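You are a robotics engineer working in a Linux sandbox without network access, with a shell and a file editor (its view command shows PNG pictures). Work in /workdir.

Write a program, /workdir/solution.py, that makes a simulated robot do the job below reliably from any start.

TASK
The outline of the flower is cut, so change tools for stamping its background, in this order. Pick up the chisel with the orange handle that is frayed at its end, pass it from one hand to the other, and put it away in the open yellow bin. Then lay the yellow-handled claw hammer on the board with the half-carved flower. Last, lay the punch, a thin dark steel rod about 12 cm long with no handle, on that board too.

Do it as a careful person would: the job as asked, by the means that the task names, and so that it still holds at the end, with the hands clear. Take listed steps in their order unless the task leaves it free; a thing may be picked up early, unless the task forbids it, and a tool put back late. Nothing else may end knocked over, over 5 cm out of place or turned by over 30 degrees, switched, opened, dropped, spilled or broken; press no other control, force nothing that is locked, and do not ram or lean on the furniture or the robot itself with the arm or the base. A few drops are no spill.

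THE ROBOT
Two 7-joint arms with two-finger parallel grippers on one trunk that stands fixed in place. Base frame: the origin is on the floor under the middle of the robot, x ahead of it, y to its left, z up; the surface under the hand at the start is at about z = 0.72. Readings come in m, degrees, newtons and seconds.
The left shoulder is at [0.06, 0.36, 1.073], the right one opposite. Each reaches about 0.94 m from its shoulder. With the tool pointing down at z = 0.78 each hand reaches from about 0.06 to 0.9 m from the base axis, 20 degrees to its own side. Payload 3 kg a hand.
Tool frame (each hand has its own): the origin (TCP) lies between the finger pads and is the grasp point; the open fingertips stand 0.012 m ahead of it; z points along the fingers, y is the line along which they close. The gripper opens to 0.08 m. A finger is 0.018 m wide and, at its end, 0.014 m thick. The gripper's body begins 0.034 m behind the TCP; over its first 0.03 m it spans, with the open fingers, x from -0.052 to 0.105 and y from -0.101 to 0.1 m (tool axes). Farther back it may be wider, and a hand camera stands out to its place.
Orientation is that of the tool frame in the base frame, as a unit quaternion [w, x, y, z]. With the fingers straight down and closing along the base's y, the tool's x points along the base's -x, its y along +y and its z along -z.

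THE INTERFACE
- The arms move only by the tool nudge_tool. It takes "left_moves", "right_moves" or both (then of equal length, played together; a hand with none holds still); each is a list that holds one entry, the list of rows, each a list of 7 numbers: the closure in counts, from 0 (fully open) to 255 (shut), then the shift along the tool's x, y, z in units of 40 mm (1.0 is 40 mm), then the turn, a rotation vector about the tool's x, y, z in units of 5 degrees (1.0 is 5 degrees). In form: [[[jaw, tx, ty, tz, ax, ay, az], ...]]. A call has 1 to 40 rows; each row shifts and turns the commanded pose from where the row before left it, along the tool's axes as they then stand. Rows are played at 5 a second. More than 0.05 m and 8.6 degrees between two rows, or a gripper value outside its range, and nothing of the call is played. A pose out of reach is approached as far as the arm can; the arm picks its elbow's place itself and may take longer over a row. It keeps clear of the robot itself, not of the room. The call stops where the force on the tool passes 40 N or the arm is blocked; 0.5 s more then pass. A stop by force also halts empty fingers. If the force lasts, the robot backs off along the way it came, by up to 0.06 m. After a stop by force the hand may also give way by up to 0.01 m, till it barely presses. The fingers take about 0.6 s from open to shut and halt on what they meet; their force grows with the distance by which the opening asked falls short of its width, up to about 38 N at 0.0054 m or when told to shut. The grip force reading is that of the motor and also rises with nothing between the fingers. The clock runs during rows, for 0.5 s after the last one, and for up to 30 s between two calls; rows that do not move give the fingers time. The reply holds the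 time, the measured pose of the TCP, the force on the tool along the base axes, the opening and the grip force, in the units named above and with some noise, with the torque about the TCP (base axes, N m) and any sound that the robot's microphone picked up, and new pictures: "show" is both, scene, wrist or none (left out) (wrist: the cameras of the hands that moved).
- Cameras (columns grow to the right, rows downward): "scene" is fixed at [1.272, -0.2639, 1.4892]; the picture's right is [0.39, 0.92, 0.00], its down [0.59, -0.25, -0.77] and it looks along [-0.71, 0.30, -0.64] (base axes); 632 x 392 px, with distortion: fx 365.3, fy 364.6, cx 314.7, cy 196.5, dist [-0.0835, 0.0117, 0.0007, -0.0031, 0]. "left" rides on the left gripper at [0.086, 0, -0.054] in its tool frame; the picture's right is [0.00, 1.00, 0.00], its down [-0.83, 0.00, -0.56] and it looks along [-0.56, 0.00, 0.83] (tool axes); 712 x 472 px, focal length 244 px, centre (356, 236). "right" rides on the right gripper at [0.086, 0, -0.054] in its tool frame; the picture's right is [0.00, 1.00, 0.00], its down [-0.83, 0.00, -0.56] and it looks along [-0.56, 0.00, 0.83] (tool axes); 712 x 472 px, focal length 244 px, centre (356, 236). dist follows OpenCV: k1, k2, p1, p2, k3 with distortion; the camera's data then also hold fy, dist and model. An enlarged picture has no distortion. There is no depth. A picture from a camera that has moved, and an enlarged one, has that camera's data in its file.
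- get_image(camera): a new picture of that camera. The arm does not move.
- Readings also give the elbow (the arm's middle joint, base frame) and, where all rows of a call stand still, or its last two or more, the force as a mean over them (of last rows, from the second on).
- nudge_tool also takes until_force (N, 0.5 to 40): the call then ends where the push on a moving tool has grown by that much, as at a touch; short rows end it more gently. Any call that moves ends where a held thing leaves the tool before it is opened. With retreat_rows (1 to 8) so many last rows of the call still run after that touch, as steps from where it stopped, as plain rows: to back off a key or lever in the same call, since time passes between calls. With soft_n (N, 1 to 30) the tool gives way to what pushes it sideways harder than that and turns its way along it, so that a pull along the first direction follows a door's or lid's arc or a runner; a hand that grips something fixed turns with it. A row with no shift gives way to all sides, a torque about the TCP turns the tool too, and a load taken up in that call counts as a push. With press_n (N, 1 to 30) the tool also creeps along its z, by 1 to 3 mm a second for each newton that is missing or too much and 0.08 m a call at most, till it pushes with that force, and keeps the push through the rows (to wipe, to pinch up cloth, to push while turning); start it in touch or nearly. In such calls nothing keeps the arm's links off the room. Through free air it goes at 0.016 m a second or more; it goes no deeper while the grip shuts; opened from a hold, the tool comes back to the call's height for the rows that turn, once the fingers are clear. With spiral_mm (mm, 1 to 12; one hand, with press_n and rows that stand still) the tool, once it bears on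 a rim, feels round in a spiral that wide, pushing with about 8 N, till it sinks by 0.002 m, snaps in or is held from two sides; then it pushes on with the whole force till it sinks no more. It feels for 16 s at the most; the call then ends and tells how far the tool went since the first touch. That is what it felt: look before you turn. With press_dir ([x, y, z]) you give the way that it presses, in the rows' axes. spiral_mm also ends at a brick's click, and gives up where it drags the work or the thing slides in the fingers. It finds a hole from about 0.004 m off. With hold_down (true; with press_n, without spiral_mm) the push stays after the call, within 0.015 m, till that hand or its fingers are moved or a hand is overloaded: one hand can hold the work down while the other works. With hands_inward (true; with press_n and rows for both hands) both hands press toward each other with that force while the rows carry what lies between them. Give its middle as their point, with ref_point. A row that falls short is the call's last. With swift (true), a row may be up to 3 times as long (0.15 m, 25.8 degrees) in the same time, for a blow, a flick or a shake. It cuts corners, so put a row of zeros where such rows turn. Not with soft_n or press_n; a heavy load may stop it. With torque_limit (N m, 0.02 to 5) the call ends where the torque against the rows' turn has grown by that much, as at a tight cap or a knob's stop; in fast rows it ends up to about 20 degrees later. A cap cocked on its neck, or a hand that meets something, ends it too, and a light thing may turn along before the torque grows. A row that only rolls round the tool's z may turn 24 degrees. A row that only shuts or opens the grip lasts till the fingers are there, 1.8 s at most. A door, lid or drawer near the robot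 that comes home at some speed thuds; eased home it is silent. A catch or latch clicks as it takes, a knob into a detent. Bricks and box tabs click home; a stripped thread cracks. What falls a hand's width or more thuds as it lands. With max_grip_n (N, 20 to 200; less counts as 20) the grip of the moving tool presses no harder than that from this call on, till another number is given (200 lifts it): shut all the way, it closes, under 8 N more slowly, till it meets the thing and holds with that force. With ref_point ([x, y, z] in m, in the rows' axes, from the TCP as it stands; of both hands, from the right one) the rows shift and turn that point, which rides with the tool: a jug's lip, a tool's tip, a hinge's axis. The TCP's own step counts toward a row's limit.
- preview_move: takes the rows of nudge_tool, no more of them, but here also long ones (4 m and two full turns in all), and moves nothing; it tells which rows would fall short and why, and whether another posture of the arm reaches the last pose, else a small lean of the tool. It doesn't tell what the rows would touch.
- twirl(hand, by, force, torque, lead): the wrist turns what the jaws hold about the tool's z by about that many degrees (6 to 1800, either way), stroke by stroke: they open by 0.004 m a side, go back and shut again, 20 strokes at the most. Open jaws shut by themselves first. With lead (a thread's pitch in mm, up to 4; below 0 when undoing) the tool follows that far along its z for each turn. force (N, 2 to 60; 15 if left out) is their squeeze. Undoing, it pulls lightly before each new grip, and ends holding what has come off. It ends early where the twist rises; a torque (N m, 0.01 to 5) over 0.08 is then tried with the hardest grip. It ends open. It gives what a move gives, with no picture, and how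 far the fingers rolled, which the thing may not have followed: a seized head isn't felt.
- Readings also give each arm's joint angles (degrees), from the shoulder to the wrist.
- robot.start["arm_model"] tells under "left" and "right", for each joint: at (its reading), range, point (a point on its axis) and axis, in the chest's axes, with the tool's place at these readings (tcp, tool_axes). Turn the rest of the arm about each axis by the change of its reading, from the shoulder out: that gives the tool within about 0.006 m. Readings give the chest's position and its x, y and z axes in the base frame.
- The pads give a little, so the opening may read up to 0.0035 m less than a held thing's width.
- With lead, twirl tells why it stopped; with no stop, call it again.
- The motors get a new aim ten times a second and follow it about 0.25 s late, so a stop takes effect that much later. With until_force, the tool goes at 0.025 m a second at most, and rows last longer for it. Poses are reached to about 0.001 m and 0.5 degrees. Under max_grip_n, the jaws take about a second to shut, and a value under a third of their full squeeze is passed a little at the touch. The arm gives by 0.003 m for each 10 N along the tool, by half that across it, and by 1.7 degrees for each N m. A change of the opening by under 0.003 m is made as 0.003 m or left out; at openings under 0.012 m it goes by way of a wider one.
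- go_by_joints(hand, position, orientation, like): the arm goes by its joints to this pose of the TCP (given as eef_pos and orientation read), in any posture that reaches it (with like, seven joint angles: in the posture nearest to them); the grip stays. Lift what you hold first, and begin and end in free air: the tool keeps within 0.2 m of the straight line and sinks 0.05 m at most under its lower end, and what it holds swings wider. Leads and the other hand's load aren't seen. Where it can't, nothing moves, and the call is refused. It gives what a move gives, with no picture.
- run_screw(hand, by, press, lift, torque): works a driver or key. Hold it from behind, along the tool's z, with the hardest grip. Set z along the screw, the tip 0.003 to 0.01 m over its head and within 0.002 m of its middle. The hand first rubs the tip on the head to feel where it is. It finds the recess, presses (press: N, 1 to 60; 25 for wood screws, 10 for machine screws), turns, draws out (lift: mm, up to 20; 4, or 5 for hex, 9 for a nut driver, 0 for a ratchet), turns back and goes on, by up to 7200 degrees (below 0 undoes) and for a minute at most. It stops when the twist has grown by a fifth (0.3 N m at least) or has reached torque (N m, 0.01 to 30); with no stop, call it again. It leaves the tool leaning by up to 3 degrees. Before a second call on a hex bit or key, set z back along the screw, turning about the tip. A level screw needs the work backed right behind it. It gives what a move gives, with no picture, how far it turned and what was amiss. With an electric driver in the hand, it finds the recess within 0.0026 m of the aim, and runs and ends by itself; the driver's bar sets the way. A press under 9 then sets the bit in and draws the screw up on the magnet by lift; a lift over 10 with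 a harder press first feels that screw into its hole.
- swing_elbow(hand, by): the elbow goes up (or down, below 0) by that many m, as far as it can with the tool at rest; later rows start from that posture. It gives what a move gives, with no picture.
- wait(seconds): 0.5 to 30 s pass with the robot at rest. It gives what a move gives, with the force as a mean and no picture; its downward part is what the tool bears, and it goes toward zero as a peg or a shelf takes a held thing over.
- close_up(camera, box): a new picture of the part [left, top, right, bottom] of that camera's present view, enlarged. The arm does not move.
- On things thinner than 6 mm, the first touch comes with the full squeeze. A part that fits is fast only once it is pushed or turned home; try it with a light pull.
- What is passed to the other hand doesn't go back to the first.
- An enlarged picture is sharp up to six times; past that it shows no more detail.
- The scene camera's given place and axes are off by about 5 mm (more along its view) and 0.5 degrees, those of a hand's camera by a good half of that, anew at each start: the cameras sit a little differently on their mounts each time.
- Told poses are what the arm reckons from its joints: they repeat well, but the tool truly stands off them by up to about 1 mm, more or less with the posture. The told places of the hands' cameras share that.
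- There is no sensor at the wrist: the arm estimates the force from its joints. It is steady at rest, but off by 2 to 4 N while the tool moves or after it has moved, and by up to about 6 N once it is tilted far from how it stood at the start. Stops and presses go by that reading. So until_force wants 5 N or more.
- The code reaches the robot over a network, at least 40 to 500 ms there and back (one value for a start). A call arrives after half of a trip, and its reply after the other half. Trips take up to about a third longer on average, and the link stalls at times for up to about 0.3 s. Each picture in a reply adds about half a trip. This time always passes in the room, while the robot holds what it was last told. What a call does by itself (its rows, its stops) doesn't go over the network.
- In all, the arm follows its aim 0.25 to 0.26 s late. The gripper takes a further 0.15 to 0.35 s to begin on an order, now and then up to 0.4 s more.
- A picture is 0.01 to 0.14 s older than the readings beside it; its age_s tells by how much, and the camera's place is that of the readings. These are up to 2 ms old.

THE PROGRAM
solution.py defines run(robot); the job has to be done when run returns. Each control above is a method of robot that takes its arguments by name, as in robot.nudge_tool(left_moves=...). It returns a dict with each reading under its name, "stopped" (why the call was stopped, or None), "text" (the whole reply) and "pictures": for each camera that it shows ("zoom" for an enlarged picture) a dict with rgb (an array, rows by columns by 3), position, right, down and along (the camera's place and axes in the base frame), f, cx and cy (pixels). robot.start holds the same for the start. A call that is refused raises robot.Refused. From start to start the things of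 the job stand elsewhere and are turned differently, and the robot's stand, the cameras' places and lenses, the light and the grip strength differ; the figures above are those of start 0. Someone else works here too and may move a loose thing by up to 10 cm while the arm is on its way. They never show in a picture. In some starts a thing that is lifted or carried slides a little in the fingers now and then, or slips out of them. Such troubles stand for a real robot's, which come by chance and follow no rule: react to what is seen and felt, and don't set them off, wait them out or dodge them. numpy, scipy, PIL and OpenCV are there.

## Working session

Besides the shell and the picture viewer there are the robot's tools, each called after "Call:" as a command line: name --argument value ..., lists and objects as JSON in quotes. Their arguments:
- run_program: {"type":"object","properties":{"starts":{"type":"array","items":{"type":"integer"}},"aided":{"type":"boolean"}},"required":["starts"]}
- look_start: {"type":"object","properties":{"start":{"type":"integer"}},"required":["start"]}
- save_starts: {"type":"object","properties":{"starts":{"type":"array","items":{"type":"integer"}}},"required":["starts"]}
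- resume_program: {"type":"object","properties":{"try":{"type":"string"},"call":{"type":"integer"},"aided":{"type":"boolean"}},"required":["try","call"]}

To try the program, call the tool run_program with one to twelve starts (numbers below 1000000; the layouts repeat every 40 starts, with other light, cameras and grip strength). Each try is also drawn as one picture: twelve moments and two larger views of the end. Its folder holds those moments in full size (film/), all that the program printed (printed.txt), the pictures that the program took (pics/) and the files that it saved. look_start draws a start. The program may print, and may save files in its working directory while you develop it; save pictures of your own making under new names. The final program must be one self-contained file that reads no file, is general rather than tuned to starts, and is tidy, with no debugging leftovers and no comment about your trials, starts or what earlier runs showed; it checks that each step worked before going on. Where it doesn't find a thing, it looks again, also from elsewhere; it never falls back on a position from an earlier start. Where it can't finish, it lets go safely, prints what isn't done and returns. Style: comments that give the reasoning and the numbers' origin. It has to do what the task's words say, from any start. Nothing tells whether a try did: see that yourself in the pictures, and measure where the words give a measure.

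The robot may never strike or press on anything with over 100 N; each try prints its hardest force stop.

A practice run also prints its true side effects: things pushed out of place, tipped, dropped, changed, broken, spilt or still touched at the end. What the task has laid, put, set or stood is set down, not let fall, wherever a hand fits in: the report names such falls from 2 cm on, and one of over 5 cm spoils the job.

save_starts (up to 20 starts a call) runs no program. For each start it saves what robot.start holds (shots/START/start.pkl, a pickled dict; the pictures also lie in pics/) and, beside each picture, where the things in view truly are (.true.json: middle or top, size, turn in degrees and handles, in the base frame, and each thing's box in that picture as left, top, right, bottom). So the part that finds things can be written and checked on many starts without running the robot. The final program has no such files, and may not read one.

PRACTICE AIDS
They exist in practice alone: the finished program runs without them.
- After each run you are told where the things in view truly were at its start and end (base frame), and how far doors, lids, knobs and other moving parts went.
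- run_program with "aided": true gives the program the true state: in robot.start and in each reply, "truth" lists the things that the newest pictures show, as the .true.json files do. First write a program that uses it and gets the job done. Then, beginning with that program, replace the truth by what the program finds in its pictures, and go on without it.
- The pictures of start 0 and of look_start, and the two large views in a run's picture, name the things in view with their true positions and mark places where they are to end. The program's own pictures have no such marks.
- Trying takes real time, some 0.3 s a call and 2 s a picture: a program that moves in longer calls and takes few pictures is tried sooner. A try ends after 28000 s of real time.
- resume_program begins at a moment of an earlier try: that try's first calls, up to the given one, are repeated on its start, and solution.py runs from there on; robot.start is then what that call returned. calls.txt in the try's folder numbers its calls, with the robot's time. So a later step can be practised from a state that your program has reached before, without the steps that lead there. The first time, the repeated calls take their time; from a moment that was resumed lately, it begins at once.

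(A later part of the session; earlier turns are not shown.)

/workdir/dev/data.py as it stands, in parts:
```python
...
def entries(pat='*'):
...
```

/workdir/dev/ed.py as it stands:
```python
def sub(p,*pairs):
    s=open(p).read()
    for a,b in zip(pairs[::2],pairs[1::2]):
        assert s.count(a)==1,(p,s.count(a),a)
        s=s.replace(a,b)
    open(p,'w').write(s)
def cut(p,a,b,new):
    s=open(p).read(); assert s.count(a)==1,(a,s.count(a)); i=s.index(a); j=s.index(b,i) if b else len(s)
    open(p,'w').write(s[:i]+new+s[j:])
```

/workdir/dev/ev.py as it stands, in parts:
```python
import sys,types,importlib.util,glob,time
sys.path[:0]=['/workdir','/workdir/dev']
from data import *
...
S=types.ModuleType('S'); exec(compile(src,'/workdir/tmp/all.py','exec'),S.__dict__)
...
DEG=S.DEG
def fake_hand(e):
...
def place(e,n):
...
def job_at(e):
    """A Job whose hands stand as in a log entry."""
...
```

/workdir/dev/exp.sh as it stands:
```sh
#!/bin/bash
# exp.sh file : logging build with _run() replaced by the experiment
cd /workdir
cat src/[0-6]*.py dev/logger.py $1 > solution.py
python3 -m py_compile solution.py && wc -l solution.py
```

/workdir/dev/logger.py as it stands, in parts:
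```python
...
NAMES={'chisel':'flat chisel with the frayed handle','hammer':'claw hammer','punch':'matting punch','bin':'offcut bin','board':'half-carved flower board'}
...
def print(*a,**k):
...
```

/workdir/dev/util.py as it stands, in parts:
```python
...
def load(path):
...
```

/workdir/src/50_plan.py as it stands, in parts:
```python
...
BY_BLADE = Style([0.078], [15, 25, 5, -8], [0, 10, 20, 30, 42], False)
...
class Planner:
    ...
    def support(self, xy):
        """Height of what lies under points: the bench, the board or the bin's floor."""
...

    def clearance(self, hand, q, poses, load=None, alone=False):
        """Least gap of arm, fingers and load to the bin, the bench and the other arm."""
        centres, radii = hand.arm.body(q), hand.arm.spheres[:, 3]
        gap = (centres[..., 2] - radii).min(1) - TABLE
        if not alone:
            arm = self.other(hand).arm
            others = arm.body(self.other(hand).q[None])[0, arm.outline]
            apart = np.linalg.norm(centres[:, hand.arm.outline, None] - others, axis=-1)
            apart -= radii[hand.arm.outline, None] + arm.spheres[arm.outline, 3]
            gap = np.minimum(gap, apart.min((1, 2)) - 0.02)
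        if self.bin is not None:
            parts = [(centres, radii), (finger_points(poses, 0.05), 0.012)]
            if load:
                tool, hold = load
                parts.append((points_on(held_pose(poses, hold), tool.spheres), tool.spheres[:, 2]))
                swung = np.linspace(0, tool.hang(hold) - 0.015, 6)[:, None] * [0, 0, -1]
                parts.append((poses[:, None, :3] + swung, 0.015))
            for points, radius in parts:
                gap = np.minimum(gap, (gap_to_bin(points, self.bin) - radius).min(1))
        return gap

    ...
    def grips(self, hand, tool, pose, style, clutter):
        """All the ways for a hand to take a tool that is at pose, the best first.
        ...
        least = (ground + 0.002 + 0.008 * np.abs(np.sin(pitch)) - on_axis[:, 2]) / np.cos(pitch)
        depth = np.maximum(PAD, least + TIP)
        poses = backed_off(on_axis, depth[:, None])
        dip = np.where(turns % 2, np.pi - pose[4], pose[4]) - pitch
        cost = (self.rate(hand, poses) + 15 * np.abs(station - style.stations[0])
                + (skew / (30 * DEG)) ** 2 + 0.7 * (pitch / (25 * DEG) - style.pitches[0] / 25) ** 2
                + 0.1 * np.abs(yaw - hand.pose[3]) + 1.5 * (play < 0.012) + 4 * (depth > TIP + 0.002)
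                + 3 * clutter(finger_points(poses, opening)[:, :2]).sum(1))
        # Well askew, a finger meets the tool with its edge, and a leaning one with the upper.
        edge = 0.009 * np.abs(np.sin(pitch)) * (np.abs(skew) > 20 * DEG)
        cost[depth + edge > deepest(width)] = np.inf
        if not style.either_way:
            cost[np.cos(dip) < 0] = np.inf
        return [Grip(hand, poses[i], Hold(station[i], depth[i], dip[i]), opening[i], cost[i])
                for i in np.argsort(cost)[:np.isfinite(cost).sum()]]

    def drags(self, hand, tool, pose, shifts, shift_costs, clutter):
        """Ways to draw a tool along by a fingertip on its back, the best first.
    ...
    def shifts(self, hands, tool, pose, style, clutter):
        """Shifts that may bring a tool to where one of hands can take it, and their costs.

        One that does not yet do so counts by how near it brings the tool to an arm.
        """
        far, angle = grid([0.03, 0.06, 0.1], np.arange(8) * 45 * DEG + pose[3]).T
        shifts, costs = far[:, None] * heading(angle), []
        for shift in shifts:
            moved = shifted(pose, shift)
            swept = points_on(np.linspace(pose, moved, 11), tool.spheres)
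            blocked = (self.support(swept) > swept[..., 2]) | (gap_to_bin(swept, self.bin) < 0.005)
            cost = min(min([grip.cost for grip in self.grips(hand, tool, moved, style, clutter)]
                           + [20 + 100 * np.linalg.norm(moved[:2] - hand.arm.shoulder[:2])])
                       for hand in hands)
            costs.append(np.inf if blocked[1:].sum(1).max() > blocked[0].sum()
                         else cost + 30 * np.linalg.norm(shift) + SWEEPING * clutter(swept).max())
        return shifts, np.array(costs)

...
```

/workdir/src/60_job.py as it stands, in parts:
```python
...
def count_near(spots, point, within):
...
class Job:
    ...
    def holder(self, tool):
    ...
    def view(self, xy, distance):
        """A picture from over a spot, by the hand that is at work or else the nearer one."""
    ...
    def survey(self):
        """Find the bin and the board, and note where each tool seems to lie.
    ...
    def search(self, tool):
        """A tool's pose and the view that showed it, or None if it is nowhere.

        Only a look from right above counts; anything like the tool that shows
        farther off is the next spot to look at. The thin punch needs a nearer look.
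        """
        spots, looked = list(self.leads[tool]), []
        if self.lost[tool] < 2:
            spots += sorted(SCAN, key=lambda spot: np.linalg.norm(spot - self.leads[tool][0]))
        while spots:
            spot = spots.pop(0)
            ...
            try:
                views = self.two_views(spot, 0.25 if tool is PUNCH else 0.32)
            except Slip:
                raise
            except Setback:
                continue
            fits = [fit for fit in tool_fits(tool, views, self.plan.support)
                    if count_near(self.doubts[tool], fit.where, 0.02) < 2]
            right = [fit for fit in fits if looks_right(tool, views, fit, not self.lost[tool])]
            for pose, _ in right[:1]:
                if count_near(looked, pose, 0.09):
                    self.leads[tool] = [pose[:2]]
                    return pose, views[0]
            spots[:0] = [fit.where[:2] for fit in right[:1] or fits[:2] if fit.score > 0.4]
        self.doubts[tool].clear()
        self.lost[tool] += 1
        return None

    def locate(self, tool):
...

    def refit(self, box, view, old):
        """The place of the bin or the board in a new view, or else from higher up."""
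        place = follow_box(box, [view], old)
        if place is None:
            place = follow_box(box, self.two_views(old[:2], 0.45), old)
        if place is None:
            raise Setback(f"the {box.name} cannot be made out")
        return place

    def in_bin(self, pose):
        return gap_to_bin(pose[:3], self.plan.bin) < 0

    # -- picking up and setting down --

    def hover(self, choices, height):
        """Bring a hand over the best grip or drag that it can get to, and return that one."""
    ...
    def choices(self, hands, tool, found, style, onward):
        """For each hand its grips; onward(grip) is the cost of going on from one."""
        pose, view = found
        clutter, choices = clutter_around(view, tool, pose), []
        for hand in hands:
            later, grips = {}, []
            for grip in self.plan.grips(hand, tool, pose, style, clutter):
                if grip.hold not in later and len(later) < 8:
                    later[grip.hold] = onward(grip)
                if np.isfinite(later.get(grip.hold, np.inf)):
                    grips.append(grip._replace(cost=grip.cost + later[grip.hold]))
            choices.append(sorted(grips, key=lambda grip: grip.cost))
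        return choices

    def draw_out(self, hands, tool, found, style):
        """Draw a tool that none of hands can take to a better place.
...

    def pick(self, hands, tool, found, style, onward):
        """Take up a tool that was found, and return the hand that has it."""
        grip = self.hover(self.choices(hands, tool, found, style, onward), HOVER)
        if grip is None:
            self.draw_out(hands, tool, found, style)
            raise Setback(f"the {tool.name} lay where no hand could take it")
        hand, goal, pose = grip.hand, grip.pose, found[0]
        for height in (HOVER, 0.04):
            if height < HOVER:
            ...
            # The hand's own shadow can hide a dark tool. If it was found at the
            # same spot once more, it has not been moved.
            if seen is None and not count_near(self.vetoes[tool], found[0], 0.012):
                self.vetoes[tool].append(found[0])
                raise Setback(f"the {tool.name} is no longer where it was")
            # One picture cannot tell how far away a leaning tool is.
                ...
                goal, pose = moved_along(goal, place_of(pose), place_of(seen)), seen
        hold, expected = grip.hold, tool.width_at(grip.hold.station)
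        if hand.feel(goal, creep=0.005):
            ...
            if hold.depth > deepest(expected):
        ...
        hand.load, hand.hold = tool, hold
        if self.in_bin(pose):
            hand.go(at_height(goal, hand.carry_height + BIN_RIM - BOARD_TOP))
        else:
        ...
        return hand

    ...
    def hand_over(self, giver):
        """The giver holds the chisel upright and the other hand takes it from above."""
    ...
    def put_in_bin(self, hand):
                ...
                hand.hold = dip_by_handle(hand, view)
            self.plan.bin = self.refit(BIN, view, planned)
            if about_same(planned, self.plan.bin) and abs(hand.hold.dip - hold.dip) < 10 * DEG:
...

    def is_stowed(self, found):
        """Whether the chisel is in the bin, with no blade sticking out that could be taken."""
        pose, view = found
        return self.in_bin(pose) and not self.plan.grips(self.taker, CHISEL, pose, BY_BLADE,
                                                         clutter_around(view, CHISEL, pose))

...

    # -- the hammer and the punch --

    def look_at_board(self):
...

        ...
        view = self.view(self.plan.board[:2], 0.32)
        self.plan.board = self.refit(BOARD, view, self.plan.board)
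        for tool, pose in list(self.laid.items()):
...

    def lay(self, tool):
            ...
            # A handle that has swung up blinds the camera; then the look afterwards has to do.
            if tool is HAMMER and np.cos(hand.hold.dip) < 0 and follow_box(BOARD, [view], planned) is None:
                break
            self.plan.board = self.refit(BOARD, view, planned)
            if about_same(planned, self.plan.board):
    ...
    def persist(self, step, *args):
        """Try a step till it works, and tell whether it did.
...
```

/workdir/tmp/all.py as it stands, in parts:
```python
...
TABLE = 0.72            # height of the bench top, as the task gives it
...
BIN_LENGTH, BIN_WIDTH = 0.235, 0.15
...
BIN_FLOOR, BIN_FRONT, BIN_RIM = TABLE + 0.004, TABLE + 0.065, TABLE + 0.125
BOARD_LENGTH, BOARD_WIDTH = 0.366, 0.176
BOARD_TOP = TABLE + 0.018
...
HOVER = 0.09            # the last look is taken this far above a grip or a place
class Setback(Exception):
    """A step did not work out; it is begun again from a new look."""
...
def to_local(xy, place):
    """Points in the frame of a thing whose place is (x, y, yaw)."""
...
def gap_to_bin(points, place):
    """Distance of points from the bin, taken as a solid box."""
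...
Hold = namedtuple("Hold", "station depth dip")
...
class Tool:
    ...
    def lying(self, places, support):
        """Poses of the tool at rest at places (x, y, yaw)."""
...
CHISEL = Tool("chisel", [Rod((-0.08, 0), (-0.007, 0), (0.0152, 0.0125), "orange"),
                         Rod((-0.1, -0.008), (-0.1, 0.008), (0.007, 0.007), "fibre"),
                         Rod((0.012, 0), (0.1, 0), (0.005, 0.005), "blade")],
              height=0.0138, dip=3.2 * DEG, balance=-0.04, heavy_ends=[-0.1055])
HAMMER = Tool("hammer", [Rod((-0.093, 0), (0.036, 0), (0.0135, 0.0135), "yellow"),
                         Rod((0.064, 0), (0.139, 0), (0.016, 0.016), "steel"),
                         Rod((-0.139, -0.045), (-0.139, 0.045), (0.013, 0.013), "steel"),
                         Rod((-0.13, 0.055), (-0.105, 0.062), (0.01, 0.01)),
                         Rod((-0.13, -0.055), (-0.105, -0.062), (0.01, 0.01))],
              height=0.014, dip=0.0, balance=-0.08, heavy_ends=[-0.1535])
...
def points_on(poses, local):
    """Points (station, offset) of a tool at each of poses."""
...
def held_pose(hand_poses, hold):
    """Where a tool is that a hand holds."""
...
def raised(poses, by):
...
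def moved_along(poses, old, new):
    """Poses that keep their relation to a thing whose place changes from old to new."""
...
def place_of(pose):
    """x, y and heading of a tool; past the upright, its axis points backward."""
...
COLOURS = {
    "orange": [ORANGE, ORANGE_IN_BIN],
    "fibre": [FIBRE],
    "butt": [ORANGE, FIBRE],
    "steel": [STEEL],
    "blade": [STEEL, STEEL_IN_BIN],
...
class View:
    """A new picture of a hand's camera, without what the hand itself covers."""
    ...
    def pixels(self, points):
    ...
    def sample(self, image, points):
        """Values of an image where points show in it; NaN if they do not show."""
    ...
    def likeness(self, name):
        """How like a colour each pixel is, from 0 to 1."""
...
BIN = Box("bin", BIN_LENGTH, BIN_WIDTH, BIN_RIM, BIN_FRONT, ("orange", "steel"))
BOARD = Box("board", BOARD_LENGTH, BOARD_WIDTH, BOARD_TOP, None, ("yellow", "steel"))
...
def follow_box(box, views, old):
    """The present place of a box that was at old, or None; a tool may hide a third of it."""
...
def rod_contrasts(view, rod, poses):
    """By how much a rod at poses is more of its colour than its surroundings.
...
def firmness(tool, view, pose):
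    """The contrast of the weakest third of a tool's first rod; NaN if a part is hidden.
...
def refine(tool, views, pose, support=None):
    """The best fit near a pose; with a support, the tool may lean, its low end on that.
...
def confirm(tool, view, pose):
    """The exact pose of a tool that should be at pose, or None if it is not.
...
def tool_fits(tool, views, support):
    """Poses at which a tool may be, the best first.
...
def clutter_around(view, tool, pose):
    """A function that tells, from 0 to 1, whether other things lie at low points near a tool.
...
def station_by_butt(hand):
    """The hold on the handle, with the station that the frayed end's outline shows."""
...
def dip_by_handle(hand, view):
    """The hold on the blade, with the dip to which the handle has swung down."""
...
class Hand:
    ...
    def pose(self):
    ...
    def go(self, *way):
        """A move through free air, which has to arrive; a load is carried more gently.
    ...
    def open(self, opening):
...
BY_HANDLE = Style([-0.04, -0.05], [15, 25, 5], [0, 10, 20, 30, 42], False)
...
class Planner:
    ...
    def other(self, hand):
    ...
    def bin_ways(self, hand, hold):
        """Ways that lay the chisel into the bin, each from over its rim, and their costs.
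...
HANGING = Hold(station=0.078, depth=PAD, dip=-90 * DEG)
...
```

View /workdir/tmp/m.png

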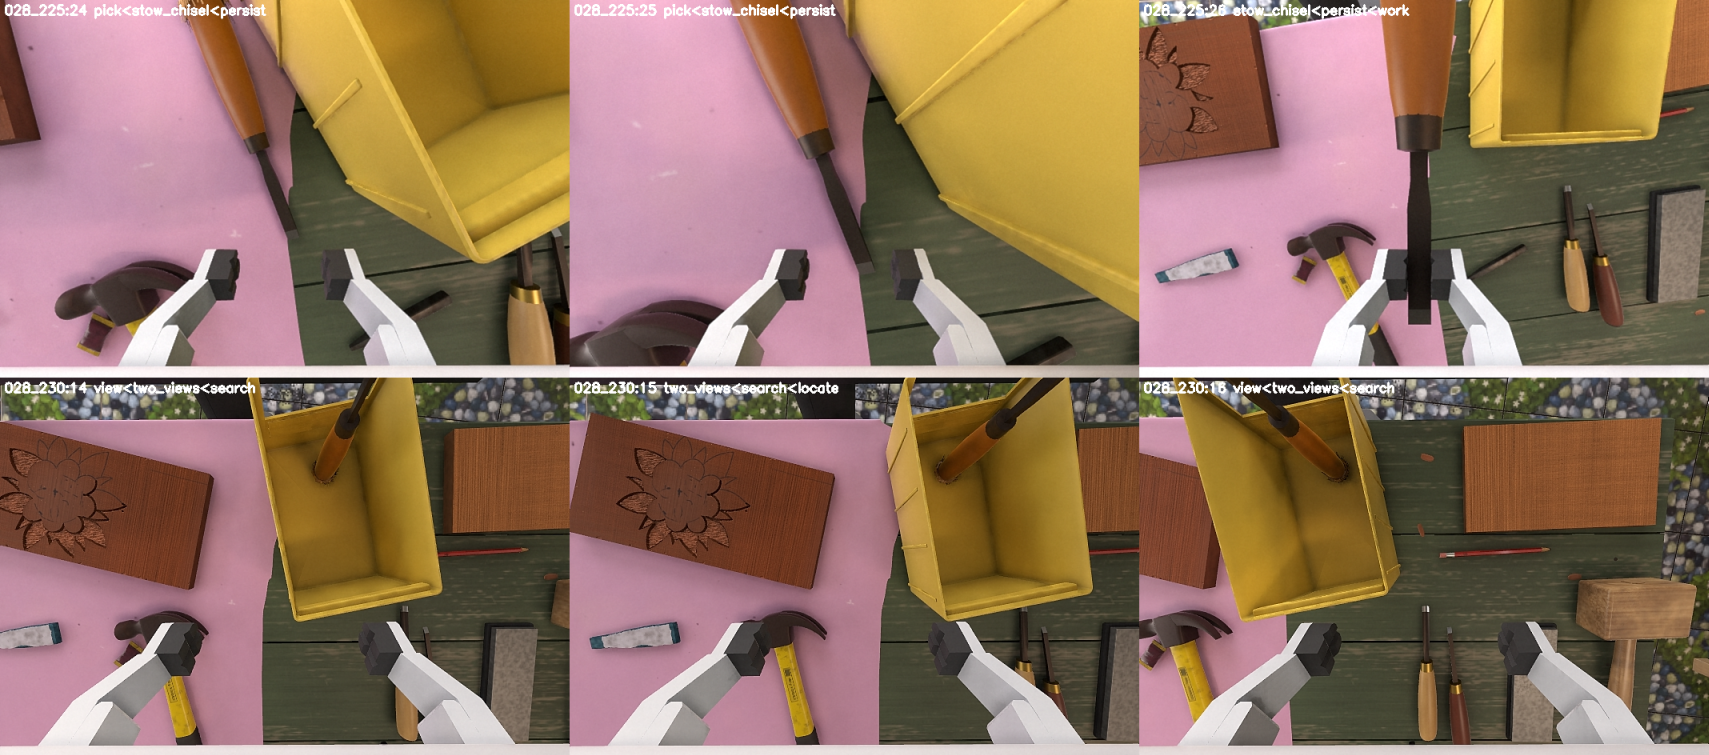

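```bash
cd /workdir && cp -r src tmp/src_v5 && cat > tmp/e1.py <<'EOF'
import sys; sys.path.insert(0,'/workdir/dev')
from ed import *
sub('/workdir/src/50_plan.py',
'''    def clearance(self, hand, q, poses, load=None, alone=False):''',
'''    def overlap(self, tool, poses, in_bin=False):
        """How deep a tool at poses would be in the bin's walls or in the board's edge."""
        points, radii = points_on(poses, tool.spheres), tool.spheres[:, 2]
        off_bin = (np.abs(to_local(points, self.bin)) - [BIN_LENGTH / 2, BIN_WIDTH / 2]).max(-1)
        off_board = (np.abs(to_local(points, self.board))
                     - [BOARD_LENGTH / 2, BOARD_WIDTH / 2]).max(-1)
        walls = (radii - (-off_bin if in_bin else off_bin)) * (points[..., 2] < BIN_RIM)
        edge = (radii - off_board) * (points[..., 2] < BOARD_TOP)
        return np.maximum(walls, edge).max(-1, initial=0)

    def in_bin(self, pose):
        return gap_to_bin(pose[:3], self.bin) < 0

    def clearance(self, hand, q, poses, load=None, alone=False):''',
'''        # Well askew, a finger meets the tool''',
'''        # Turning into line, the tool must not shove the bin, the board or other things.
        turning = np.linspace(held_pose(poses - skew[:, None] * [0, 0, 0, 1, 0],
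                                        Hold(station, depth, dip)),
                              held_pose(poses, Hold(station, depth, dip)), 4)
        before, after = self.overlap(tool, turning[[0, -1]], self.in_bin(pose))
        cost += np.where(after < before + 0.01, 200 * after, np.inf)
        cost += 20 * np.abs(skew) * clutter(points_on(turning[1:], tool.spheres)).max((0, 2))
        # Well askew, a finger meets the tool''',
'''            blocked = (self.support(swept) > swept[..., 2]) | (gap_to_bin(swept, self.bin) < 0.005)
''','''            blocked = (self.support(swept) > swept[..., 2]) | (gap_to_bin(swept, self.bin) < 0.005)
''')
sub('/workdir/src/60_job.py',
'''    def in_bin(self, pose):
        return gap_to_bin(pose[:3], self.plan.bin) < 0

''','',
'''        if self.in_bin(pose):
            hand.go''','''        if self.plan.in_bin(pose):
            hand.go''',
'''        return self.in_bin(pose) and not self.plan.grips(self.taker, CHISEL, pose, BY_BLADE,
                                                         clutter_around(view, CHISEL, pose))''',
'''        return self.plan.in_bin(pose) and not self.plan.grips(
            self.taker, CHISEL, pose, BY_BLADE, clutter_around(view, CHISEL, pose))''')
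EOF
python3 tmp/e1.py && cat > tmp/t1.py <<'EOF'
import sys; sys.path.insert(0,'/workdir/dev')
from ev import *
es=list(entries('028_start225'))
e=es[23]; job=job_at(e); vs=[view(es[22]),view(e)]
f=S.tool_fits(S.CHISEL,vs,job.plan.support)[0]; print(f, job.plan.overlap(S.CHISEL,f.where))
cl=S.clutter_around(vs[0],S.CHISEL,f.where)
t=time.time(); gs=job.plan.grips(job.hands[0],S.CHISEL,f.where,S.BY_BLADE,cl); print(time.time()-t,len(gs))
for g in gs[:6]: print(g.pose[:3],g.pose[3:]/DEG,g.cost,g.opening)
t=time.time(); sh,c=job.plan.shifts([job.hands[0]],S.CHISEL,f.where,S.BY_BLADE,cl); print(time.time()-t); print(np.column_stack([sh,c]))
for h in job.hands:
    ds=job.plan.drags(h,S.CHISEL,f.where,sh,c,cl)
    for d in ds[:3]: print(h.name,d.pose[:3],d.pose[3:]/DEG,d.closing,d.shift,d.cost)
EOF
python3 tmp/t1.py
```

```text
Fit(where=array([0.54, 0.21, 0.73, 0.19, 0.06]), score=np.float32(0.65927434)) -0.0
0.03867220878601074 0
0.9068949222564697
[[  0.03   0.01 154.74]
 [  0.02   0.02    inf]
 [ -0.01   0.03    inf]
 [ -0.02   0.02    inf]
 [ -0.03  -0.01  71.16]
 [ -0.02  -0.02  70.52]
 [  0.01  -0.03   3.51]
 [  0.02  -0.02   6.81]
 [  0.06   0.01 154.87]
 [  0.03   0.05    inf]
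 [ -0.01   0.06    inf]
 [ -0.05   0.03    inf]
 [ -0.06  -0.01  68.71]
 [ -0.03  -0.05   4.7 ]
 [  0.01  -0.06   1.97]
 [  0.05  -0.03   5.84]
 [  0.1    0.02 155.26]
 [  0.06   0.08    inf]
 [ -0.02   0.1     inf]
 [ -0.08   0.06    inf]
 [ -0.1   -0.02 214.85]
 [ -0.06  -0.08   3.32]
 [  0.02  -0.1    3.07]
 [  0.08  -0.06   3.07]]
left [0.47 0.16 0.76] [-40.  44.] 0.0 [ 0.01 -0.06] 2.9849945090001215
left [0.55 0.19 0.76] [-100.   44.] 0.0 [ 0.01 -0.06] 3.0762913795053906
left [0.48 0.16 0.76] [-30.  44.] 0.0 [ 0.01 -0.06] 3.0933525350403066
right [0.47 0.16 0.76] [-40.  44.] 0.0 [ 0.01 -0.06] 3.1949394627791197
right [0.48 0.16 0.76] [-30.  44.] 0.0 [ 0.01 -0.06] 3.302570249105908
right [0.55 0.2  0.76] [-90.  44.] 0.0 [ 0.01 -0.06] 3.397602551754982
```

```bash
cd /workdir && cat > tmp/mkbin.py <<'EOF'
# pairs of views that show the bin from above: with the chisel in it, or empty
import sys; sys.path.insert(0,'/workdir/dev')
from ev import *
import pickle
out=[]
for run in ('021','023','024','026','027','028'):
  for e in entries(run+'_*'):
    if not e['why'].startswith('two_views<search') or e['bin'] is None: continue
    if NAMES['chisel'] not in e['truth']: continue
    b=place(e,'bin'); o=np.array(e['pic']['position']); c=np.array(e['truth'][NAMES['chisel']]['centre'])
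    if np.linalg.norm(o[:2]-b[:2])>0.3: continue
    inb=S.gap_to_bin(c,b)<0
    p=e['all'][e['k']-1]
    first={cam:next(x for x in e['all'] if x['cam']==cam) for cam in (e['cam'],)}
    strip=lambda x:{k:v for k,v in x.items() if k not in('all','start')}
    out.append(dict(id=e['id'],inb=bool(inb),a=strip(p),b=strip(e),first=strip(first[e['cam']]),stow='stow' in e['why']))
print(len(out),sum(o['inb'] for o in out))
import collections
print(collections.Counter((o['id'].split(':')[0],o['inb']) for o in out).most_common(12))
# keep at most 4 a run
seen=collections.Counter(); keep=[]
for o in out:
    k=(o['id'].split(':')[0],o['inb']); seen[k]+=1
    if seen[k]<=(4 if o['inb'] else 2): keep.append(o)
print(len(keep),sum(o['inb'] for o in keep))
pickle.dump(keep,open('/workdir/tmp/binset.pkl','wb'))
EOF
python3 tmp/mkbin.py
```

```text
360 350
[(('024_82', True), 69), (('024_80', True), 43), (('024_93', True), 41), (('028_230', True), 20), (('026_89', True), 17), (('024_87', True), 8), (('026_80', False), 8), (('028_226', True), 7), (('023_107', True), 6), (('023_67', True), 6), (('024_147', True), 6), (('026_80', True), 6)]
164 160
```

```bash
cd /workdir && cat > tmp/t2.py <<'EOF'
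import sys; sys.path.insert(0,'/workdir/dev')
from ev import *
import pickle
D=pickle.load(open('/workdir/tmp/binset.pkl','rb'))
def views(o):
    g=fake_hand(o['first']); S.View(g)
    vs=[]
    for x in (o['a'],o['b']):
        h=fake_hand(x); h.cast=g.cast; vs.append(S.View(h))
    return vs
if __name__=='__main__':
    rows=[]
    for o in D:
        if not (o['inb'] and (o['stow'] or '230' in o['id'] or '026_89' in o['id'])): continue
        e=o['b']; vs=views(o); sup=support(e); t=e['truth'][NAMES['chisel']]
        p0=S.CHISEL.lying(place(e,'chisel'),S.BIN_FLOOR); dz=t['centre'][2]-0.737
        p0[4]=-np.arcsin(np.clip(dz/0.095,0,1)) if dz>0.008 else p0[4]; p0[2]=t['centre'][2]
        if dz>0.008: f=S.refine(S.CHISEL,vs,p0,sup)
        else: f=S.refine(S.CHISEL,vs,p0)
        rows.append((o['id'],f.where,f.score))
        print(o['id'],'z',t['centre'][2],'s %.2f'%f.score,'f %.2f'%np.fmax.reduce([S.firmness(S.CHISEL,v,f.where) for v in vs]),'d',np.round(1000*(f.where[:3]-t['centre'])),'parts',np.round([np.nanmean([S.rod_contrasts(v,r,f.where[None]) for v in vs]) for r in S.CHISEL.rods],2))
    pickle.dump(rows,open('/workdir/tmp/binfits.pkl','wb'))
EOF
python3 tmp/t2.py 2>/dev/null | sort -k5 -n | awk 'NR<=25 || NR%8==0'
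```

```text
026_89:14 z 0.736 s 0.20 f nan d [-71.  71.   0.] parts [nan nan nan]
028_230:19 z 0.83 s 0.21 f nan d [-1. 12. -0.] parts [0.92  nan  nan]
026_89:24 z 0.736 s 0.29 f nan d [ -0. -10.   0.] parts [0.44 0.39  nan]
028_230:13 z 0.83 s 0.29 f 0.59 d [-3.  1. -1.] parts [0.24 0.19 0.39]
028_226:14 z 0.736 s 0.31 f 0.52 d [-9.  3.  0.] parts [0.61  nan 0.15]
028_226:18 z 0.736 s 0.31 f 0.44 d [-1.  6.  0.] parts [0.46 0.08 0.26]
028_226:12 z 0.736 s 0.37 f 0.44 d [-2.  1.  0.] parts [0.49 0.23 0.33]
028_226:16 z 0.736 s 0.37 f 0.60 d [ -1. -10.   0.] parts [0.58 0.31 0.58]
028_230:17 z 0.83 s 0.37 f 0.60 d [1. 1. 1.] parts [0.5  0.   0.69]
028_232:21 z 0.736 s 0.41 f 0.61 d [-1.  1.  0.] parts [0.55 0.2  0.41]
024_84:12 z 0.736 s 0.44 f 0.70 d [-5. -3.  0.] parts [0.67 0.4  0.27]
028_230:15 z 0.83 s 0.45 f 0.73 d [ 2. -7.  1.] parts [0.63 0.05 0.69]
026_84:12 z 0.736 s 0.47 f 0.77 d [-4.  1.  0.] parts [0.72 0.61 0.16]
024_72:12 z 0.736 s 0.54 f 0.81 d [1. 3. 0.] parts [0.67 0.61 0.39]
026_73:12 z 0.736 s 0.54 f 0.83 d [1. 2. 0.] parts [0.79 0.56 0.29]
026_75:12 z 0.736 s 0.54 f 0.74 d [2. 4. 0.] parts [0.72 0.52 0.4 ]
027_218:12 z 0.736 s 0.54 f 0.82 d [-0.  4.  0.] parts [0.72 0.49 0.39]
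023_58:12 z 0.736 s 0.56 f 0.78 d [-3.  2.  0.] parts [0.71 0.43 0.5 ]
024_90:12 z 0.736 s 0.57 f 0.73 d [-2. -3.  0.] parts [0.7  0.4  0.54]
026_93:12 z 0.736 s 0.57 f 0.78 d [-3. -2.  0.] parts [0.74 0.5  0.45]
024_93:12 z 0.736 s 0.58 f 0.76 d [-3. -1.  0.] parts [0.71 0.58 0.45]
027_216:12 z 0.736 s 0.59 f 0.79 d [-3. -6.  0.] parts [0.68 0.65 0.48]
024_81:12 z 0.736 s 0.61 f 0.80 d [2. 0. 0.] parts [0.74 0.56 0.52]
024_83:12 z 0.736 s 0.62 f 0.75 d [-6.  5.  0.] parts [0.62 0.61 0.62]
027_212:12 z 0.736 s 0.63 f 0.82 d [ 4. -1.  0.] parts [0.67 0.57 0.62]
023_67:12 z 0.736 s 0.66 f 0.81 d [-1. -0.  0.] parts [0.79 0.53 0.6 ]
023_107:12 z 0.736 s 0.68 f 0.82 d [-2. -1.  0.] parts [0.76 0.6  0.65]
027_215:12 z 0.736 s 0.70 f 0.78 d [2. 4. 0.] parts [0.78 0.68 0.68]
024_80:16 z 0.736 s 0.73 f 0.82 d [ 1. -2.  0.] parts [0.78 0.72 0.68]
```

```bash
cd /workdir && cat > tmp/t3.py <<'EOF'
import sys; sys.path[:0]=['/workdir/dev','/workdir/tmp']
from t2 import *
fits={r[0]:r[1] for r in pickle.load(open('/workdir/tmp/binfits.pkl','rb'))}
rows=[]
for i in sys.argv[1:]:
    o=next(o for o in D if o['id']==i); vs=views(o); v=vs[0]; p=fits[i]
    c=v.pixels(S.points_on(p,np.array([[-0.02,0]]))[0]).astype(int)
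    rgb=pic(o['a'])['rgb'][:,:,::-1]
    ims=[rgb]+[cv2.cvtColor((255*np.nan_to_num(v.likeness(n))).astype(np.uint8),cv2.COLOR_GRAY2BGR) for n in ('orange','fibre','blade')]
    ims=[cv2.resize(cv2.copyMakeBorder(im,200,200,200,200,0)[c[1]+110:c[1]+290,c[0]+110:c[0]+290],None,fx=2,fy=2) for im in ims]
    rows.append(np.hstack(ims))
    for st in (-0.102,-0.095,-0.06,-0.03,0.03,0.07):
        print(i,st,v.sample(v.colour,S.points_on(p,np.array([[st,0]])))[0], 'beside',v.sample(v.colour,S.points_on(p,np.array([[st,0.025],[st,-0.025]]))).ravel())
cv2.imwrite('/workdir/tmp/m.png',np.vstack(rows))
EOF
python3 tmp/t3.py 028_226:12 028_232:21 028_230:15 2>/dev/null
```

```text
028_226:12 -0.102 [0.39 0.55 4.11] beside [0.27 0.99 4.06 0.3  1.25 4.35]
028_226:12 -0.095 [0.48 0.62 3.8 ] beside [0.28 0.94 4.08 0.3  1.18 4.28]
028_226:12 -0.06 [0.54 0.7  3.92] beside [0.25 0.88 4.18 0.28 0.96 3.84]
028_226:12 -0.03 [0.48 0.56 4.04] beside [0.24 0.87 4.15 0.29 0.92 3.96]
028_226:12 0.03 [0.24 0.76 3.41] beside [0.24 0.89 4.19 0.26 0.87 4.23]
028_226:12 0.07 [0.25 0.77 3.44] beside [0.24 0.89 4.15 0.26 0.85 4.08]
028_232:21 -0.102 [0.35 0.64 3.92] beside [0.25 0.94 3.71 0.26 1.08 3.72]
028_232:21 -0.095 [0.47 0.77 3.61] beside [0.21 1.04 3.84 0.28 1.01 3.71]
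028_232:21 -0.06 [0.52 0.75 3.72] beside [0.2  0.8  4.01 0.26 0.94 4.04]
028_232:21 -0.03 [0.54 0.7  3.83] beside [0.22 0.85 4.05 0.28 0.98 4.11]
028_232:21 0.03 [0.21 0.4  3.53] beside [0.27 0.91 4.17 0.29 0.98 4.39]
028_232:21 0.07 [0.3 0.3 3.4] beside [0.25 0.93 4.16 0.29 0.96 4.43]
028_230:15 -0.102 [0.52 1.16 3.97] beside [0.26 1.08 4.62 0.46 1.42 3.98]
028_230:15 -0.095 [0.53 1.31 3.98] beside [0.27 1.05 4.6  0.48 1.38 4.02]
028_230:15 -0.06 [0.56 1.53 3.99] beside [0.38 0.98 3.98 0.51 1.39 4.15]
028_230:15 -0.03 [0.58 1.46 4.04] beside [0.47 1.28 4.12 0.42 1.04 4.52]
028_230:15 0.03 [0.17 0.18 3.52] beside [ 0.52  1.31  4.2  -0.08 -0.11  4.84]
028_230:15 0.07 [nan nan nan] beside [0.26 1.47 3.97  nan  nan  nan]
```

View /workdir/tmp/m.png

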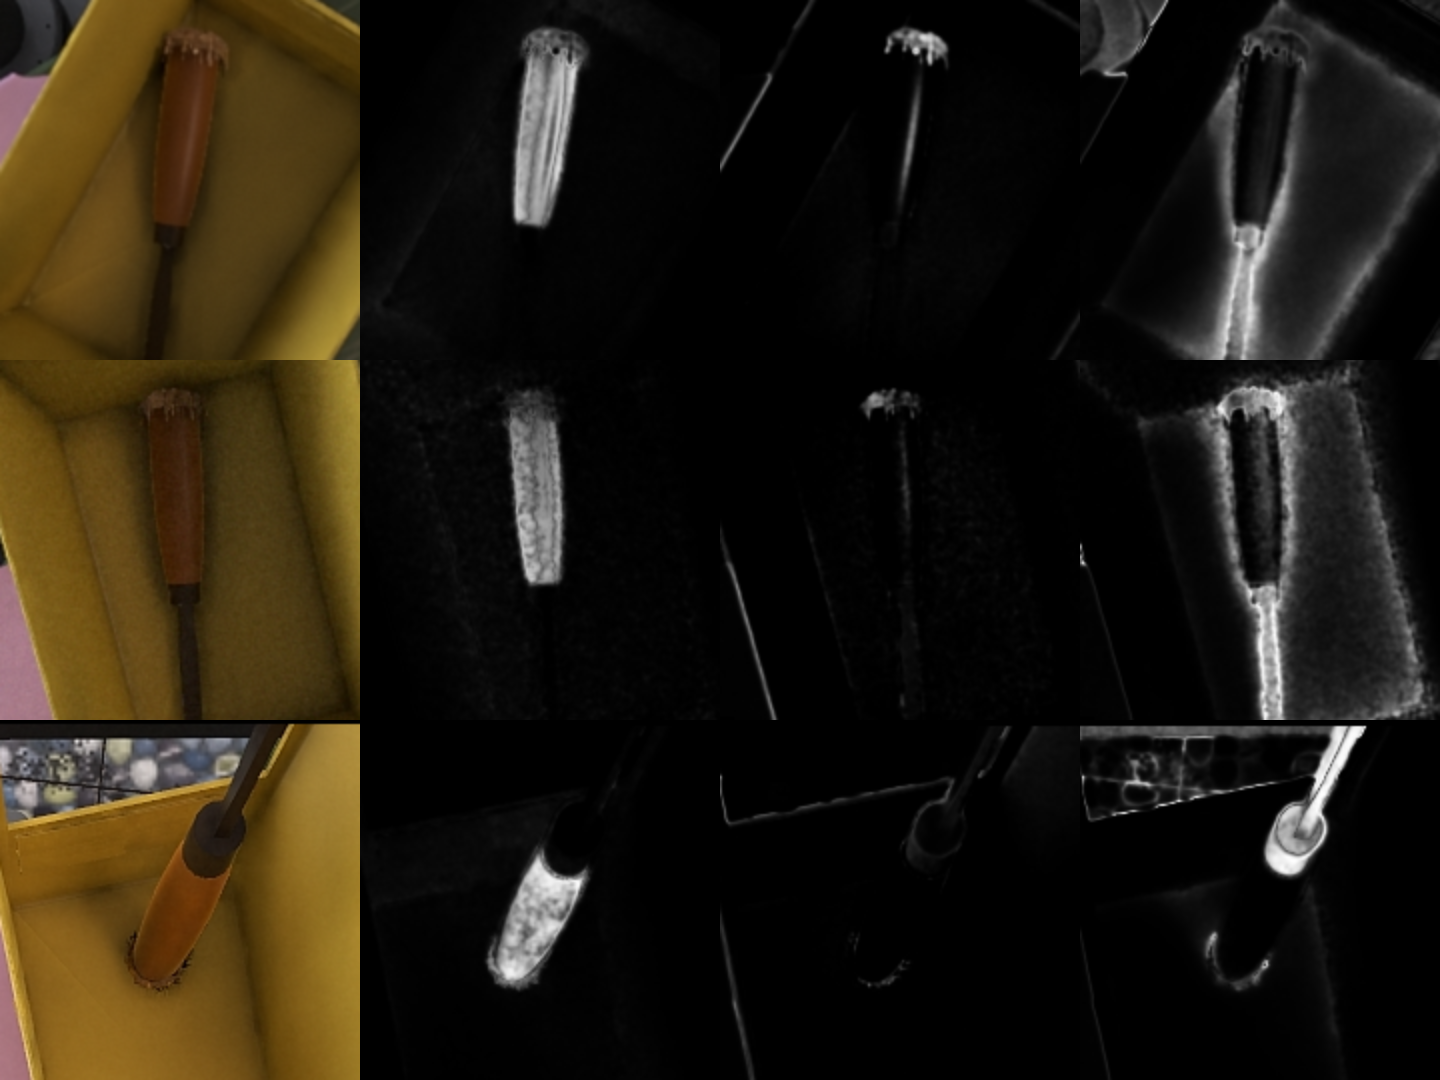

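```bash
cd /workdir && cat > tmp/t4.py <<'EOF'
import sys; sys.path[:0]=['/workdir/dev','/workdir/tmp']
from t2 import *
import warnings; warnings.simplefilter('ignore')
fits=pickle.load(open('/workdir/tmp/binfits.pkl','rb'))
fits=[r for r in fits if r[2]>0.3]
cases=[]
for i,p,s in fits:
    o=next(o for o in D if o['id']==i); vs=views(o)
    for v in vs:   # crop to save memory and time
        q=v.pixels(S.points_on(p,S.CHISEL.spheres)); lo=np.maximum(q.min(0)-45,0).astype(int); hi=np.minimum(q.max(0)+45,[712,472]).astype(int)
        if (hi-lo<5).any(): lo,hi=np.array([0,0]),np.array([5,5])
        v.colour=v.colour[lo[1]:hi[1],lo[0]:hi[0]].copy(); v.colour[[0,-1]]=np.nan; v.colour[:,[0,-1]]=np.nan
        v.matrix=np.array([[1,0,-lo[0]],[0,1,-lo[1]],[0,0,1]])@v.matrix; v.likenesses={}
    cases.append((i,p,vs))
def ev(k):
    out=[]
    for i,p,vs in cases:
        for v in vs: v.likenesses={}
        out.append(np.mean([np.nan_to_num(S.rod_contrasts(v,S.CHISEL.rods[k],p[None]),nan=0.2).mean() for v in vs]))
    out=np.array(out); return np.round([out.min(),np.percentile(out,15),out.mean()],2)
print('blade',ev(2))
for gb,sgb,g,sg in [(0.61,0.3,3.4,0.3),(0.61,0.3,3.3,0.3),(0.55,0.3,3.35,0.25),(0.5,0.3,3.4,0.3),(0.5,0.25,3.4,0.3),(0.45,0.25,3.4,0.35),(0.5,0.35,3.3,0.25),(0.5,0.35,3.2,0.3)]:
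    S.COLOURS['blade']=[S.STEEL,((0.26,gb,g),(0.13,sgb,sg))]; print(gb,sgb,g,sg,ev(2))
print('fibre',ev(1))
for m,sp in [((0.38,0.58,4.1),(0.1,0.17,0.5)),((0.40,0.6,4.0),(0.08,0.15,0.5)),((0.38,0.55,4.0),(0.1,0.15,0.4)),((0.42,0.65,4.0),(0.08,0.2,0.5)),((0.36,0.55,4.2),(0.1,0.15,0.6))]:
    S.COLOURS['fibre']=[S.FIBRE,(m,sp)]; print(m,sp,ev(1))
print('orange',ev(0))
for m,sp in [((0.55,1.16,4.1),(0.1,0.4,0.5)),((0.54,1.0,4.0),(0.1,0.4,0.5)),((0.54,1.0,3.9),(0.1,0.45,0.5)),((0.55,1.1,3.9),(0.09,0.45,0.5))]:
    S.COLOURS['orange']=[S.ORANGE,(m,sp)]; print(m,sp,ev(0))
EOF
python3 tmp/t4.py
```

```text
blade [0.15 0.39 0.55]
0.61 0.3 3.4 0.3 [0.07 0.46 0.55]
0.61 0.3 3.3 0.3 [-0.08  0.43  0.49]
0.55 0.3 3.35 0.25 [0.01 0.43 0.51]
0.5 0.3 3.4 0.3 [0.09 0.47 0.56]
0.5 0.25 3.4 0.3 [0.07 0.43 0.54]
0.45 0.25 3.4 0.35 [0.05 0.42 0.54]
0.5 0.35 3.3 0.25 [-0.06  0.4   0.47]
0.5 0.35 3.2 0.3 [-0.15  0.37  0.44]
fibre [0.   0.41 0.54]
(0.38, 0.58, 4.1) (0.1, 0.17, 0.5) [-0.04  0.48  0.56]
(0.4, 0.6, 4.0) (0.08, 0.15, 0.5) [-0.05  0.46  0.54]
(0.38, 0.55, 4.0) (0.1, 0.15, 0.4) [-0.02  0.5   0.58]
(0.42, 0.65, 4.0) (0.08, 0.2, 0.5) [-0.11  0.33  0.45]
(0.36, 0.55, 4.2) (0.1, 0.15, 0.6) [0.   0.53 0.62]
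orange [0.46 0.67 0.73]
(0.55, 1.16, 4.1) (0.1, 0.4, 0.5) [0.48 0.68 0.75]
(0.54, 1.0, 4.0) (0.1, 0.4, 0.5) [0.48 0.69 0.76]
(0.54, 1.0, 3.9) (0.1, 0.45, 0.5) [0.49 0.69 0.77]
(0.55, 1.1, 3.9) (0.09, 0.45, 0.5) [0.48 0.7  0.78]
```

```bash
cd /workdir && cat > tmp/e2.py <<'EOF'
import sys; sys.path.insert(0,'/workdir/dev')
from ed import *
p='/workdir/src/60_job.py'
sub(p,
'''        """A tool's pose and the view that showed it, or None if it is nowhere.
''','''        """A tool's pose and the views that showed it, or None if it is nowhere.
''',
'''            right = [fit for fit in fits''','''            if tool is CHISEL and fits and self.plan.in_bin(fits[0].where):
                # In the bin's shade only the handle stands out, but nothing there is like it.
                fits[0] = fits[0]._replace(score=fits[0].score + 0.15)
            right = [fit for fit in fits''',
'''                    return pose, views[0]
''','''                    return pose, views
''',
'''    def refit(self, box, view, old):
        """The place of the bin or the board in a new view, or else from higher up."""
        place = follow_box(box, [view], old)
''','''    def refit(self, box, views, old):
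        """The place of the bin or the board in new views, or else from higher up."""
        place = follow_box(box, views, old)
''',
'''        pose, view = found
        clutter, choices = clutter_around(view, tool, pose), []
''','''        pose, views = found
        clutter, choices = clutter_around(views[0], tool, pose), []
''',
'''        pose, view = found
        clutter = clutter_around(view, tool, pose)
        shifts,''','''        pose, views = found
        clutter = clutter_around(views[0], tool, pose)
        shifts,''',
'self.refit(BIN, view, planned)','self.refit(BIN, [view], planned)',
'self.refit(BOARD, view, self.plan.board)','self.refit(BOARD, [view], self.plan.board)',
'self.refit(BOARD, view, planned)','self.refit(BOARD, [view], planned)',
'''            if tool is HAMMER and np.cos(hand.hold.dip) < 0 and follow_box(BOARD, [view], planned) is None:
                break
''','''            may_blind = tool is HAMMER and np.cos(hand.hold.dip) < 0
            if may_blind and follow_box(BOARD, [view], planned) is None:
                break
''')
cut(p,'''    def pick(self, hands, tool, found, style, onward):''','''        hold, expected = grip.hold''',
'''    def close_in(self, grip, tool, found):
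        """Come down over a grip with two more looks; returns the grip's pose as they show it."""
        hand, goal, (pose, views) = grip.hand, grip.pose, found
        for height in (HOVER, 0.04):
            view = View(hand)
            seen = confirm(tool, view, pose)
            if seen is None:
                # The hand's own shadow can hide a dark tool. If it was found at the
                # same spot once more, it has not been moved.
                if not count_near(self.vetoes[tool], found[0], 0.012):
                    self.vetoes[tool].append(found[0])
                    raise Setback(f"the {tool.name} is no longer where it was")
            elif pose[4] != tool.dip:
                # One picture alone cannot tell how far away a leaning tool is.
                views = [*views, view]
                seen = refine(tool, views, pose, self.plan.support).where
                old, new = points_on(np.array([pose, seen]), np.array([[grip.hold.station, 0]]))
                goal, pose = goal + [*(new - old)[0], 0, 0], seen
            elif height == HOVER:
                goal, pose = moved_along(goal, place_of(pose), place_of(seen)), seen
            hand.go(raised(goal, 0.04))
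        return goal

    def pick(self, hands, tool, found, style, onward):
        """Take up a tool that was found, and return the hand that has it."""
        grip = self.hover(self.choices(hands, tool, found, style, onward), HOVER)
        if grip is None:
            self.draw_out(hands, tool, found, style)
            raise Setback(f"the {tool.name} lay where no hand could take it")
        hand, pose, goal = grip.hand, found[0], self.close_in(grip, tool, found)
''')
cut(p,'''    def is_stowed(self, found):''','''    # -- the hammer and the punch --''',
'''    def stray_chisel(self):
        """The chisel as found, or None if it is in the bin with no blade sticking out.

        The walls may hide it, so if it was let go over the bin and is nowhere else, it is in.
        """
        if not self.plan.in_bin(np.array([*self.leads[CHISEL][0], TABLE])):
            found = self.locate(CHISEL)
        elif found := self.search(CHISEL):
            self.plan.bin = self.refit(BIN, found[1], self.plan.bin)
        else:
            return None
        pose, views = found
        if self.plan.in_bin(pose) and not self.plan.grips(
                self.taker, CHISEL, pose, BY_BLADE, clutter_around(views[0], CHISEL, pose)):
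            return None
        return found

    def stow_chisel(self):
        """Once it has been passed, only the taking hand may pick the chisel up again."""
        def into_bin(hand):
            return self.plan.bin_ways(hand, HANGING)[1].min()
        if not self.taker:
            if not self.holder(CHISEL):
                giver = self.pick(self.hands, CHISEL, self.locate(CHISEL), BY_HANDLE,
                                  lambda grip: into_bin(self.plan.other(grip.hand)))
                giver.hold = station_by_butt(giver)
            self.hand_over(self.holder(CHISEL))
        for _ in range(3):
            if self.taker.load:
                self.put_in_bin(self.taker)
            found = self.stray_chisel()
            if not found:
                return
            self.pick([self.taker], CHISEL, found, BY_BLADE, lambda grip: into_bin(grip.hand))
            self.taker.hold = dip_by_handle(self.taker, View(self.taker))
        raise Setback("the chisel does not stay in the bin")

''')
EOF
python3 tmp/e2.py && cat runs/028_start230/calls.txt | sed -n '25,60p' | cut -c1-150; cat runs/028_start225/calls.txt | sed -n '25,50p' | cut -c1-150
```

```text
25 74.0 s nudge_tool
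26 79.5 s nudge_tool
27 79.6 s get_image
28 83.1 s nudge_tool
29 85.3 s nudge_tool
30 86.7 s nudge_tool
31 88.8 s nudge_tool
32 97.8 s nudge_tool
33 98.8 s nudge_tool
34 98.8 s get_image
35 101.8 s nudge_tool
36 101.9 s get_image
37 103.8 s nudge_tool
38 105.5 s nudge_tool
39 107.1 s wait
40 108.9 s nudge_tool
41 110.5 s nudge_tool
42 110.6 s get_image
43 112.2 s nudge_tool
44 112.2 s get_image
45 125.5 s nudge_tool
46 127.5 s nudge_tool
47 127.6 s get_image
48 129.3 s nudge_tool
49 129.3 s get_image
50 141.2 s nudge_tool
51 141.3 s get_image
52 143.0 s nudge_tool
53 143.1 s get_image
54 158.2 s nudge_tool
55 159.6 s nudge_tool
56 159.7 s get_image
57 161.3 s nudge_tool
58 161.4 s get_image
59 175.6 s nudge_tool
60 178.4 s nudge_tool
25 76.8 s nudge_tool
26 82.3 s nudge_tool
27 82.4 s get_image
28 85.7 s nudge_tool
29 87.9 s nudge_tool
30 89.3 s nudge_tool
31 90.8 s nudge_tool
32 93.3 s nudge_tool
33 94.9 s wait
34 99.5 s nudge_tool
35 103.3 s nudge_tool
36 105.0 s nudge_tool
37 105.1 s get_image
38 106.6 s nudge_tool
39 106.7 s get_image
40 117.9 s nudge_tool
41 118.0 s get_image
42 119.7 s nudge_tool
43 119.8 s get_image
44 130.5 s nudge_tool
45 130.6 s get_image
46 132.3 s nudge_tool
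47 132.4 s get_image
48 144.4 s nudge_tool
49 144.5 s get_image
50 146.2 s nudge_tool
```

```bash
cd /workdir && cat > tmp/e3.py <<'EOF'
import sys; sys.path.insert(0,'/workdir/dev')
from ed import *
sub('/workdir/src/60_job.py',
'''        for height in (HOVER, 0.04):
            view = View(hand)
''','''        for height in (HOVER, 0.04):
            if height < HOVER:
                hand.go(raised(goal, height))
            view = View(hand)
''','''            hand.go(raised(goal, 0.04))
        return goal''','''        return goal''')
EOF
python3 tmp/e3.py; cat > tmp/x4.py <<'EOF'

def _run(robot):
    job=Job(robot); L,R=job.hands
    spot=L.pose[:2]
    L.go(raised(L.pose,0.05))
    job.taker=L
    job.survey(); job.leads[CHISEL]=[spot]
    print('ok',job.persist(job.stow_chisel))
    job.persist(job.clear_hands)
EOF
dev/exp.sh tmp/x4.py
```

```text
1922 solution.py
```

Call:
resume_program --try "028_start230" --call 39 --aided true

```text
start 230: the program ran to its end; ended at 254 s after 42 calls; force stops 0; side effects: none; picture: runs/029_start230/film.png
truly, at the start (base frame, m): flat chisel with the frayed handle middle [0.576, -0.375, 0.734], turned 100.0 degrees; offcut bin middle [0.393, 0.219, 0.783], turned -79.0 degrees; claw hammer middle [0.697, -0.009, 0.734], turned 102.0 degrees; half-carved flower board middle [0.377, -0.152, 0.729], turned -103.0 degrees; matting punch middle [0.838, 0.333, 0.725], turned 6.0 degrees; folded sanding pad middle [0.588, -0.269, 0.724]; wood chip middle [0.42, 0.345, 0.721], turned -161.0 degrees; gouge middle [0.646, 0.353, 0.732], turned -179.0 degrees; pink table cover middle [0.491, -0.275, 0.699], its own corners [[0.868, -0.553, 0.595], [0.868, 0.12, 0.72], [0.247, 0.108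, 0.595], [0.212, -0.586, 0.561]], 76% lying open; wrapped sweet middle [0.621, -0.098, 0.726], turned 140.0 degrees; pencil middle [0.455, 0.46, 0.724], turned 93.0 degrees; narrow chisel middle [0.681, 0.401, 0.732], turned -174.0 degrees
truly, at the end (base frame, m): flat chisel with the frayed handle middle [0.403, 0.203, 0.736], turned 0.0 degrees; offcut bin middle [0.394, 0.219, 0.783], turned -79.0 degrees; claw hammer middle [0.697, -0.009, 0.734], turned 102.0 degrees; half-carved flower board middle [0.377, -0.152, 0.729], turned -103.0 degrees; matting punch middle [0.838, 0.333, 0.725], turned 6.0 degrees; practice blank middle [0.345, 0.55, 0.729], turned 92.0 degrees; wooden mallet middle [0.65, 0.655, 0.75], turned -178.0 degrees; wood chip middle [0.495, 0.59, 0.721], turned 95.0 degrees; pencil middle [0.455, 0.46, 0.724], turned 93.0 degrees; diamond honing plate middle [0.67, 0.525, 0.728], turned -180.0 degrees
ok True t=237
real 388 cpu 71 t=254 t=254
```

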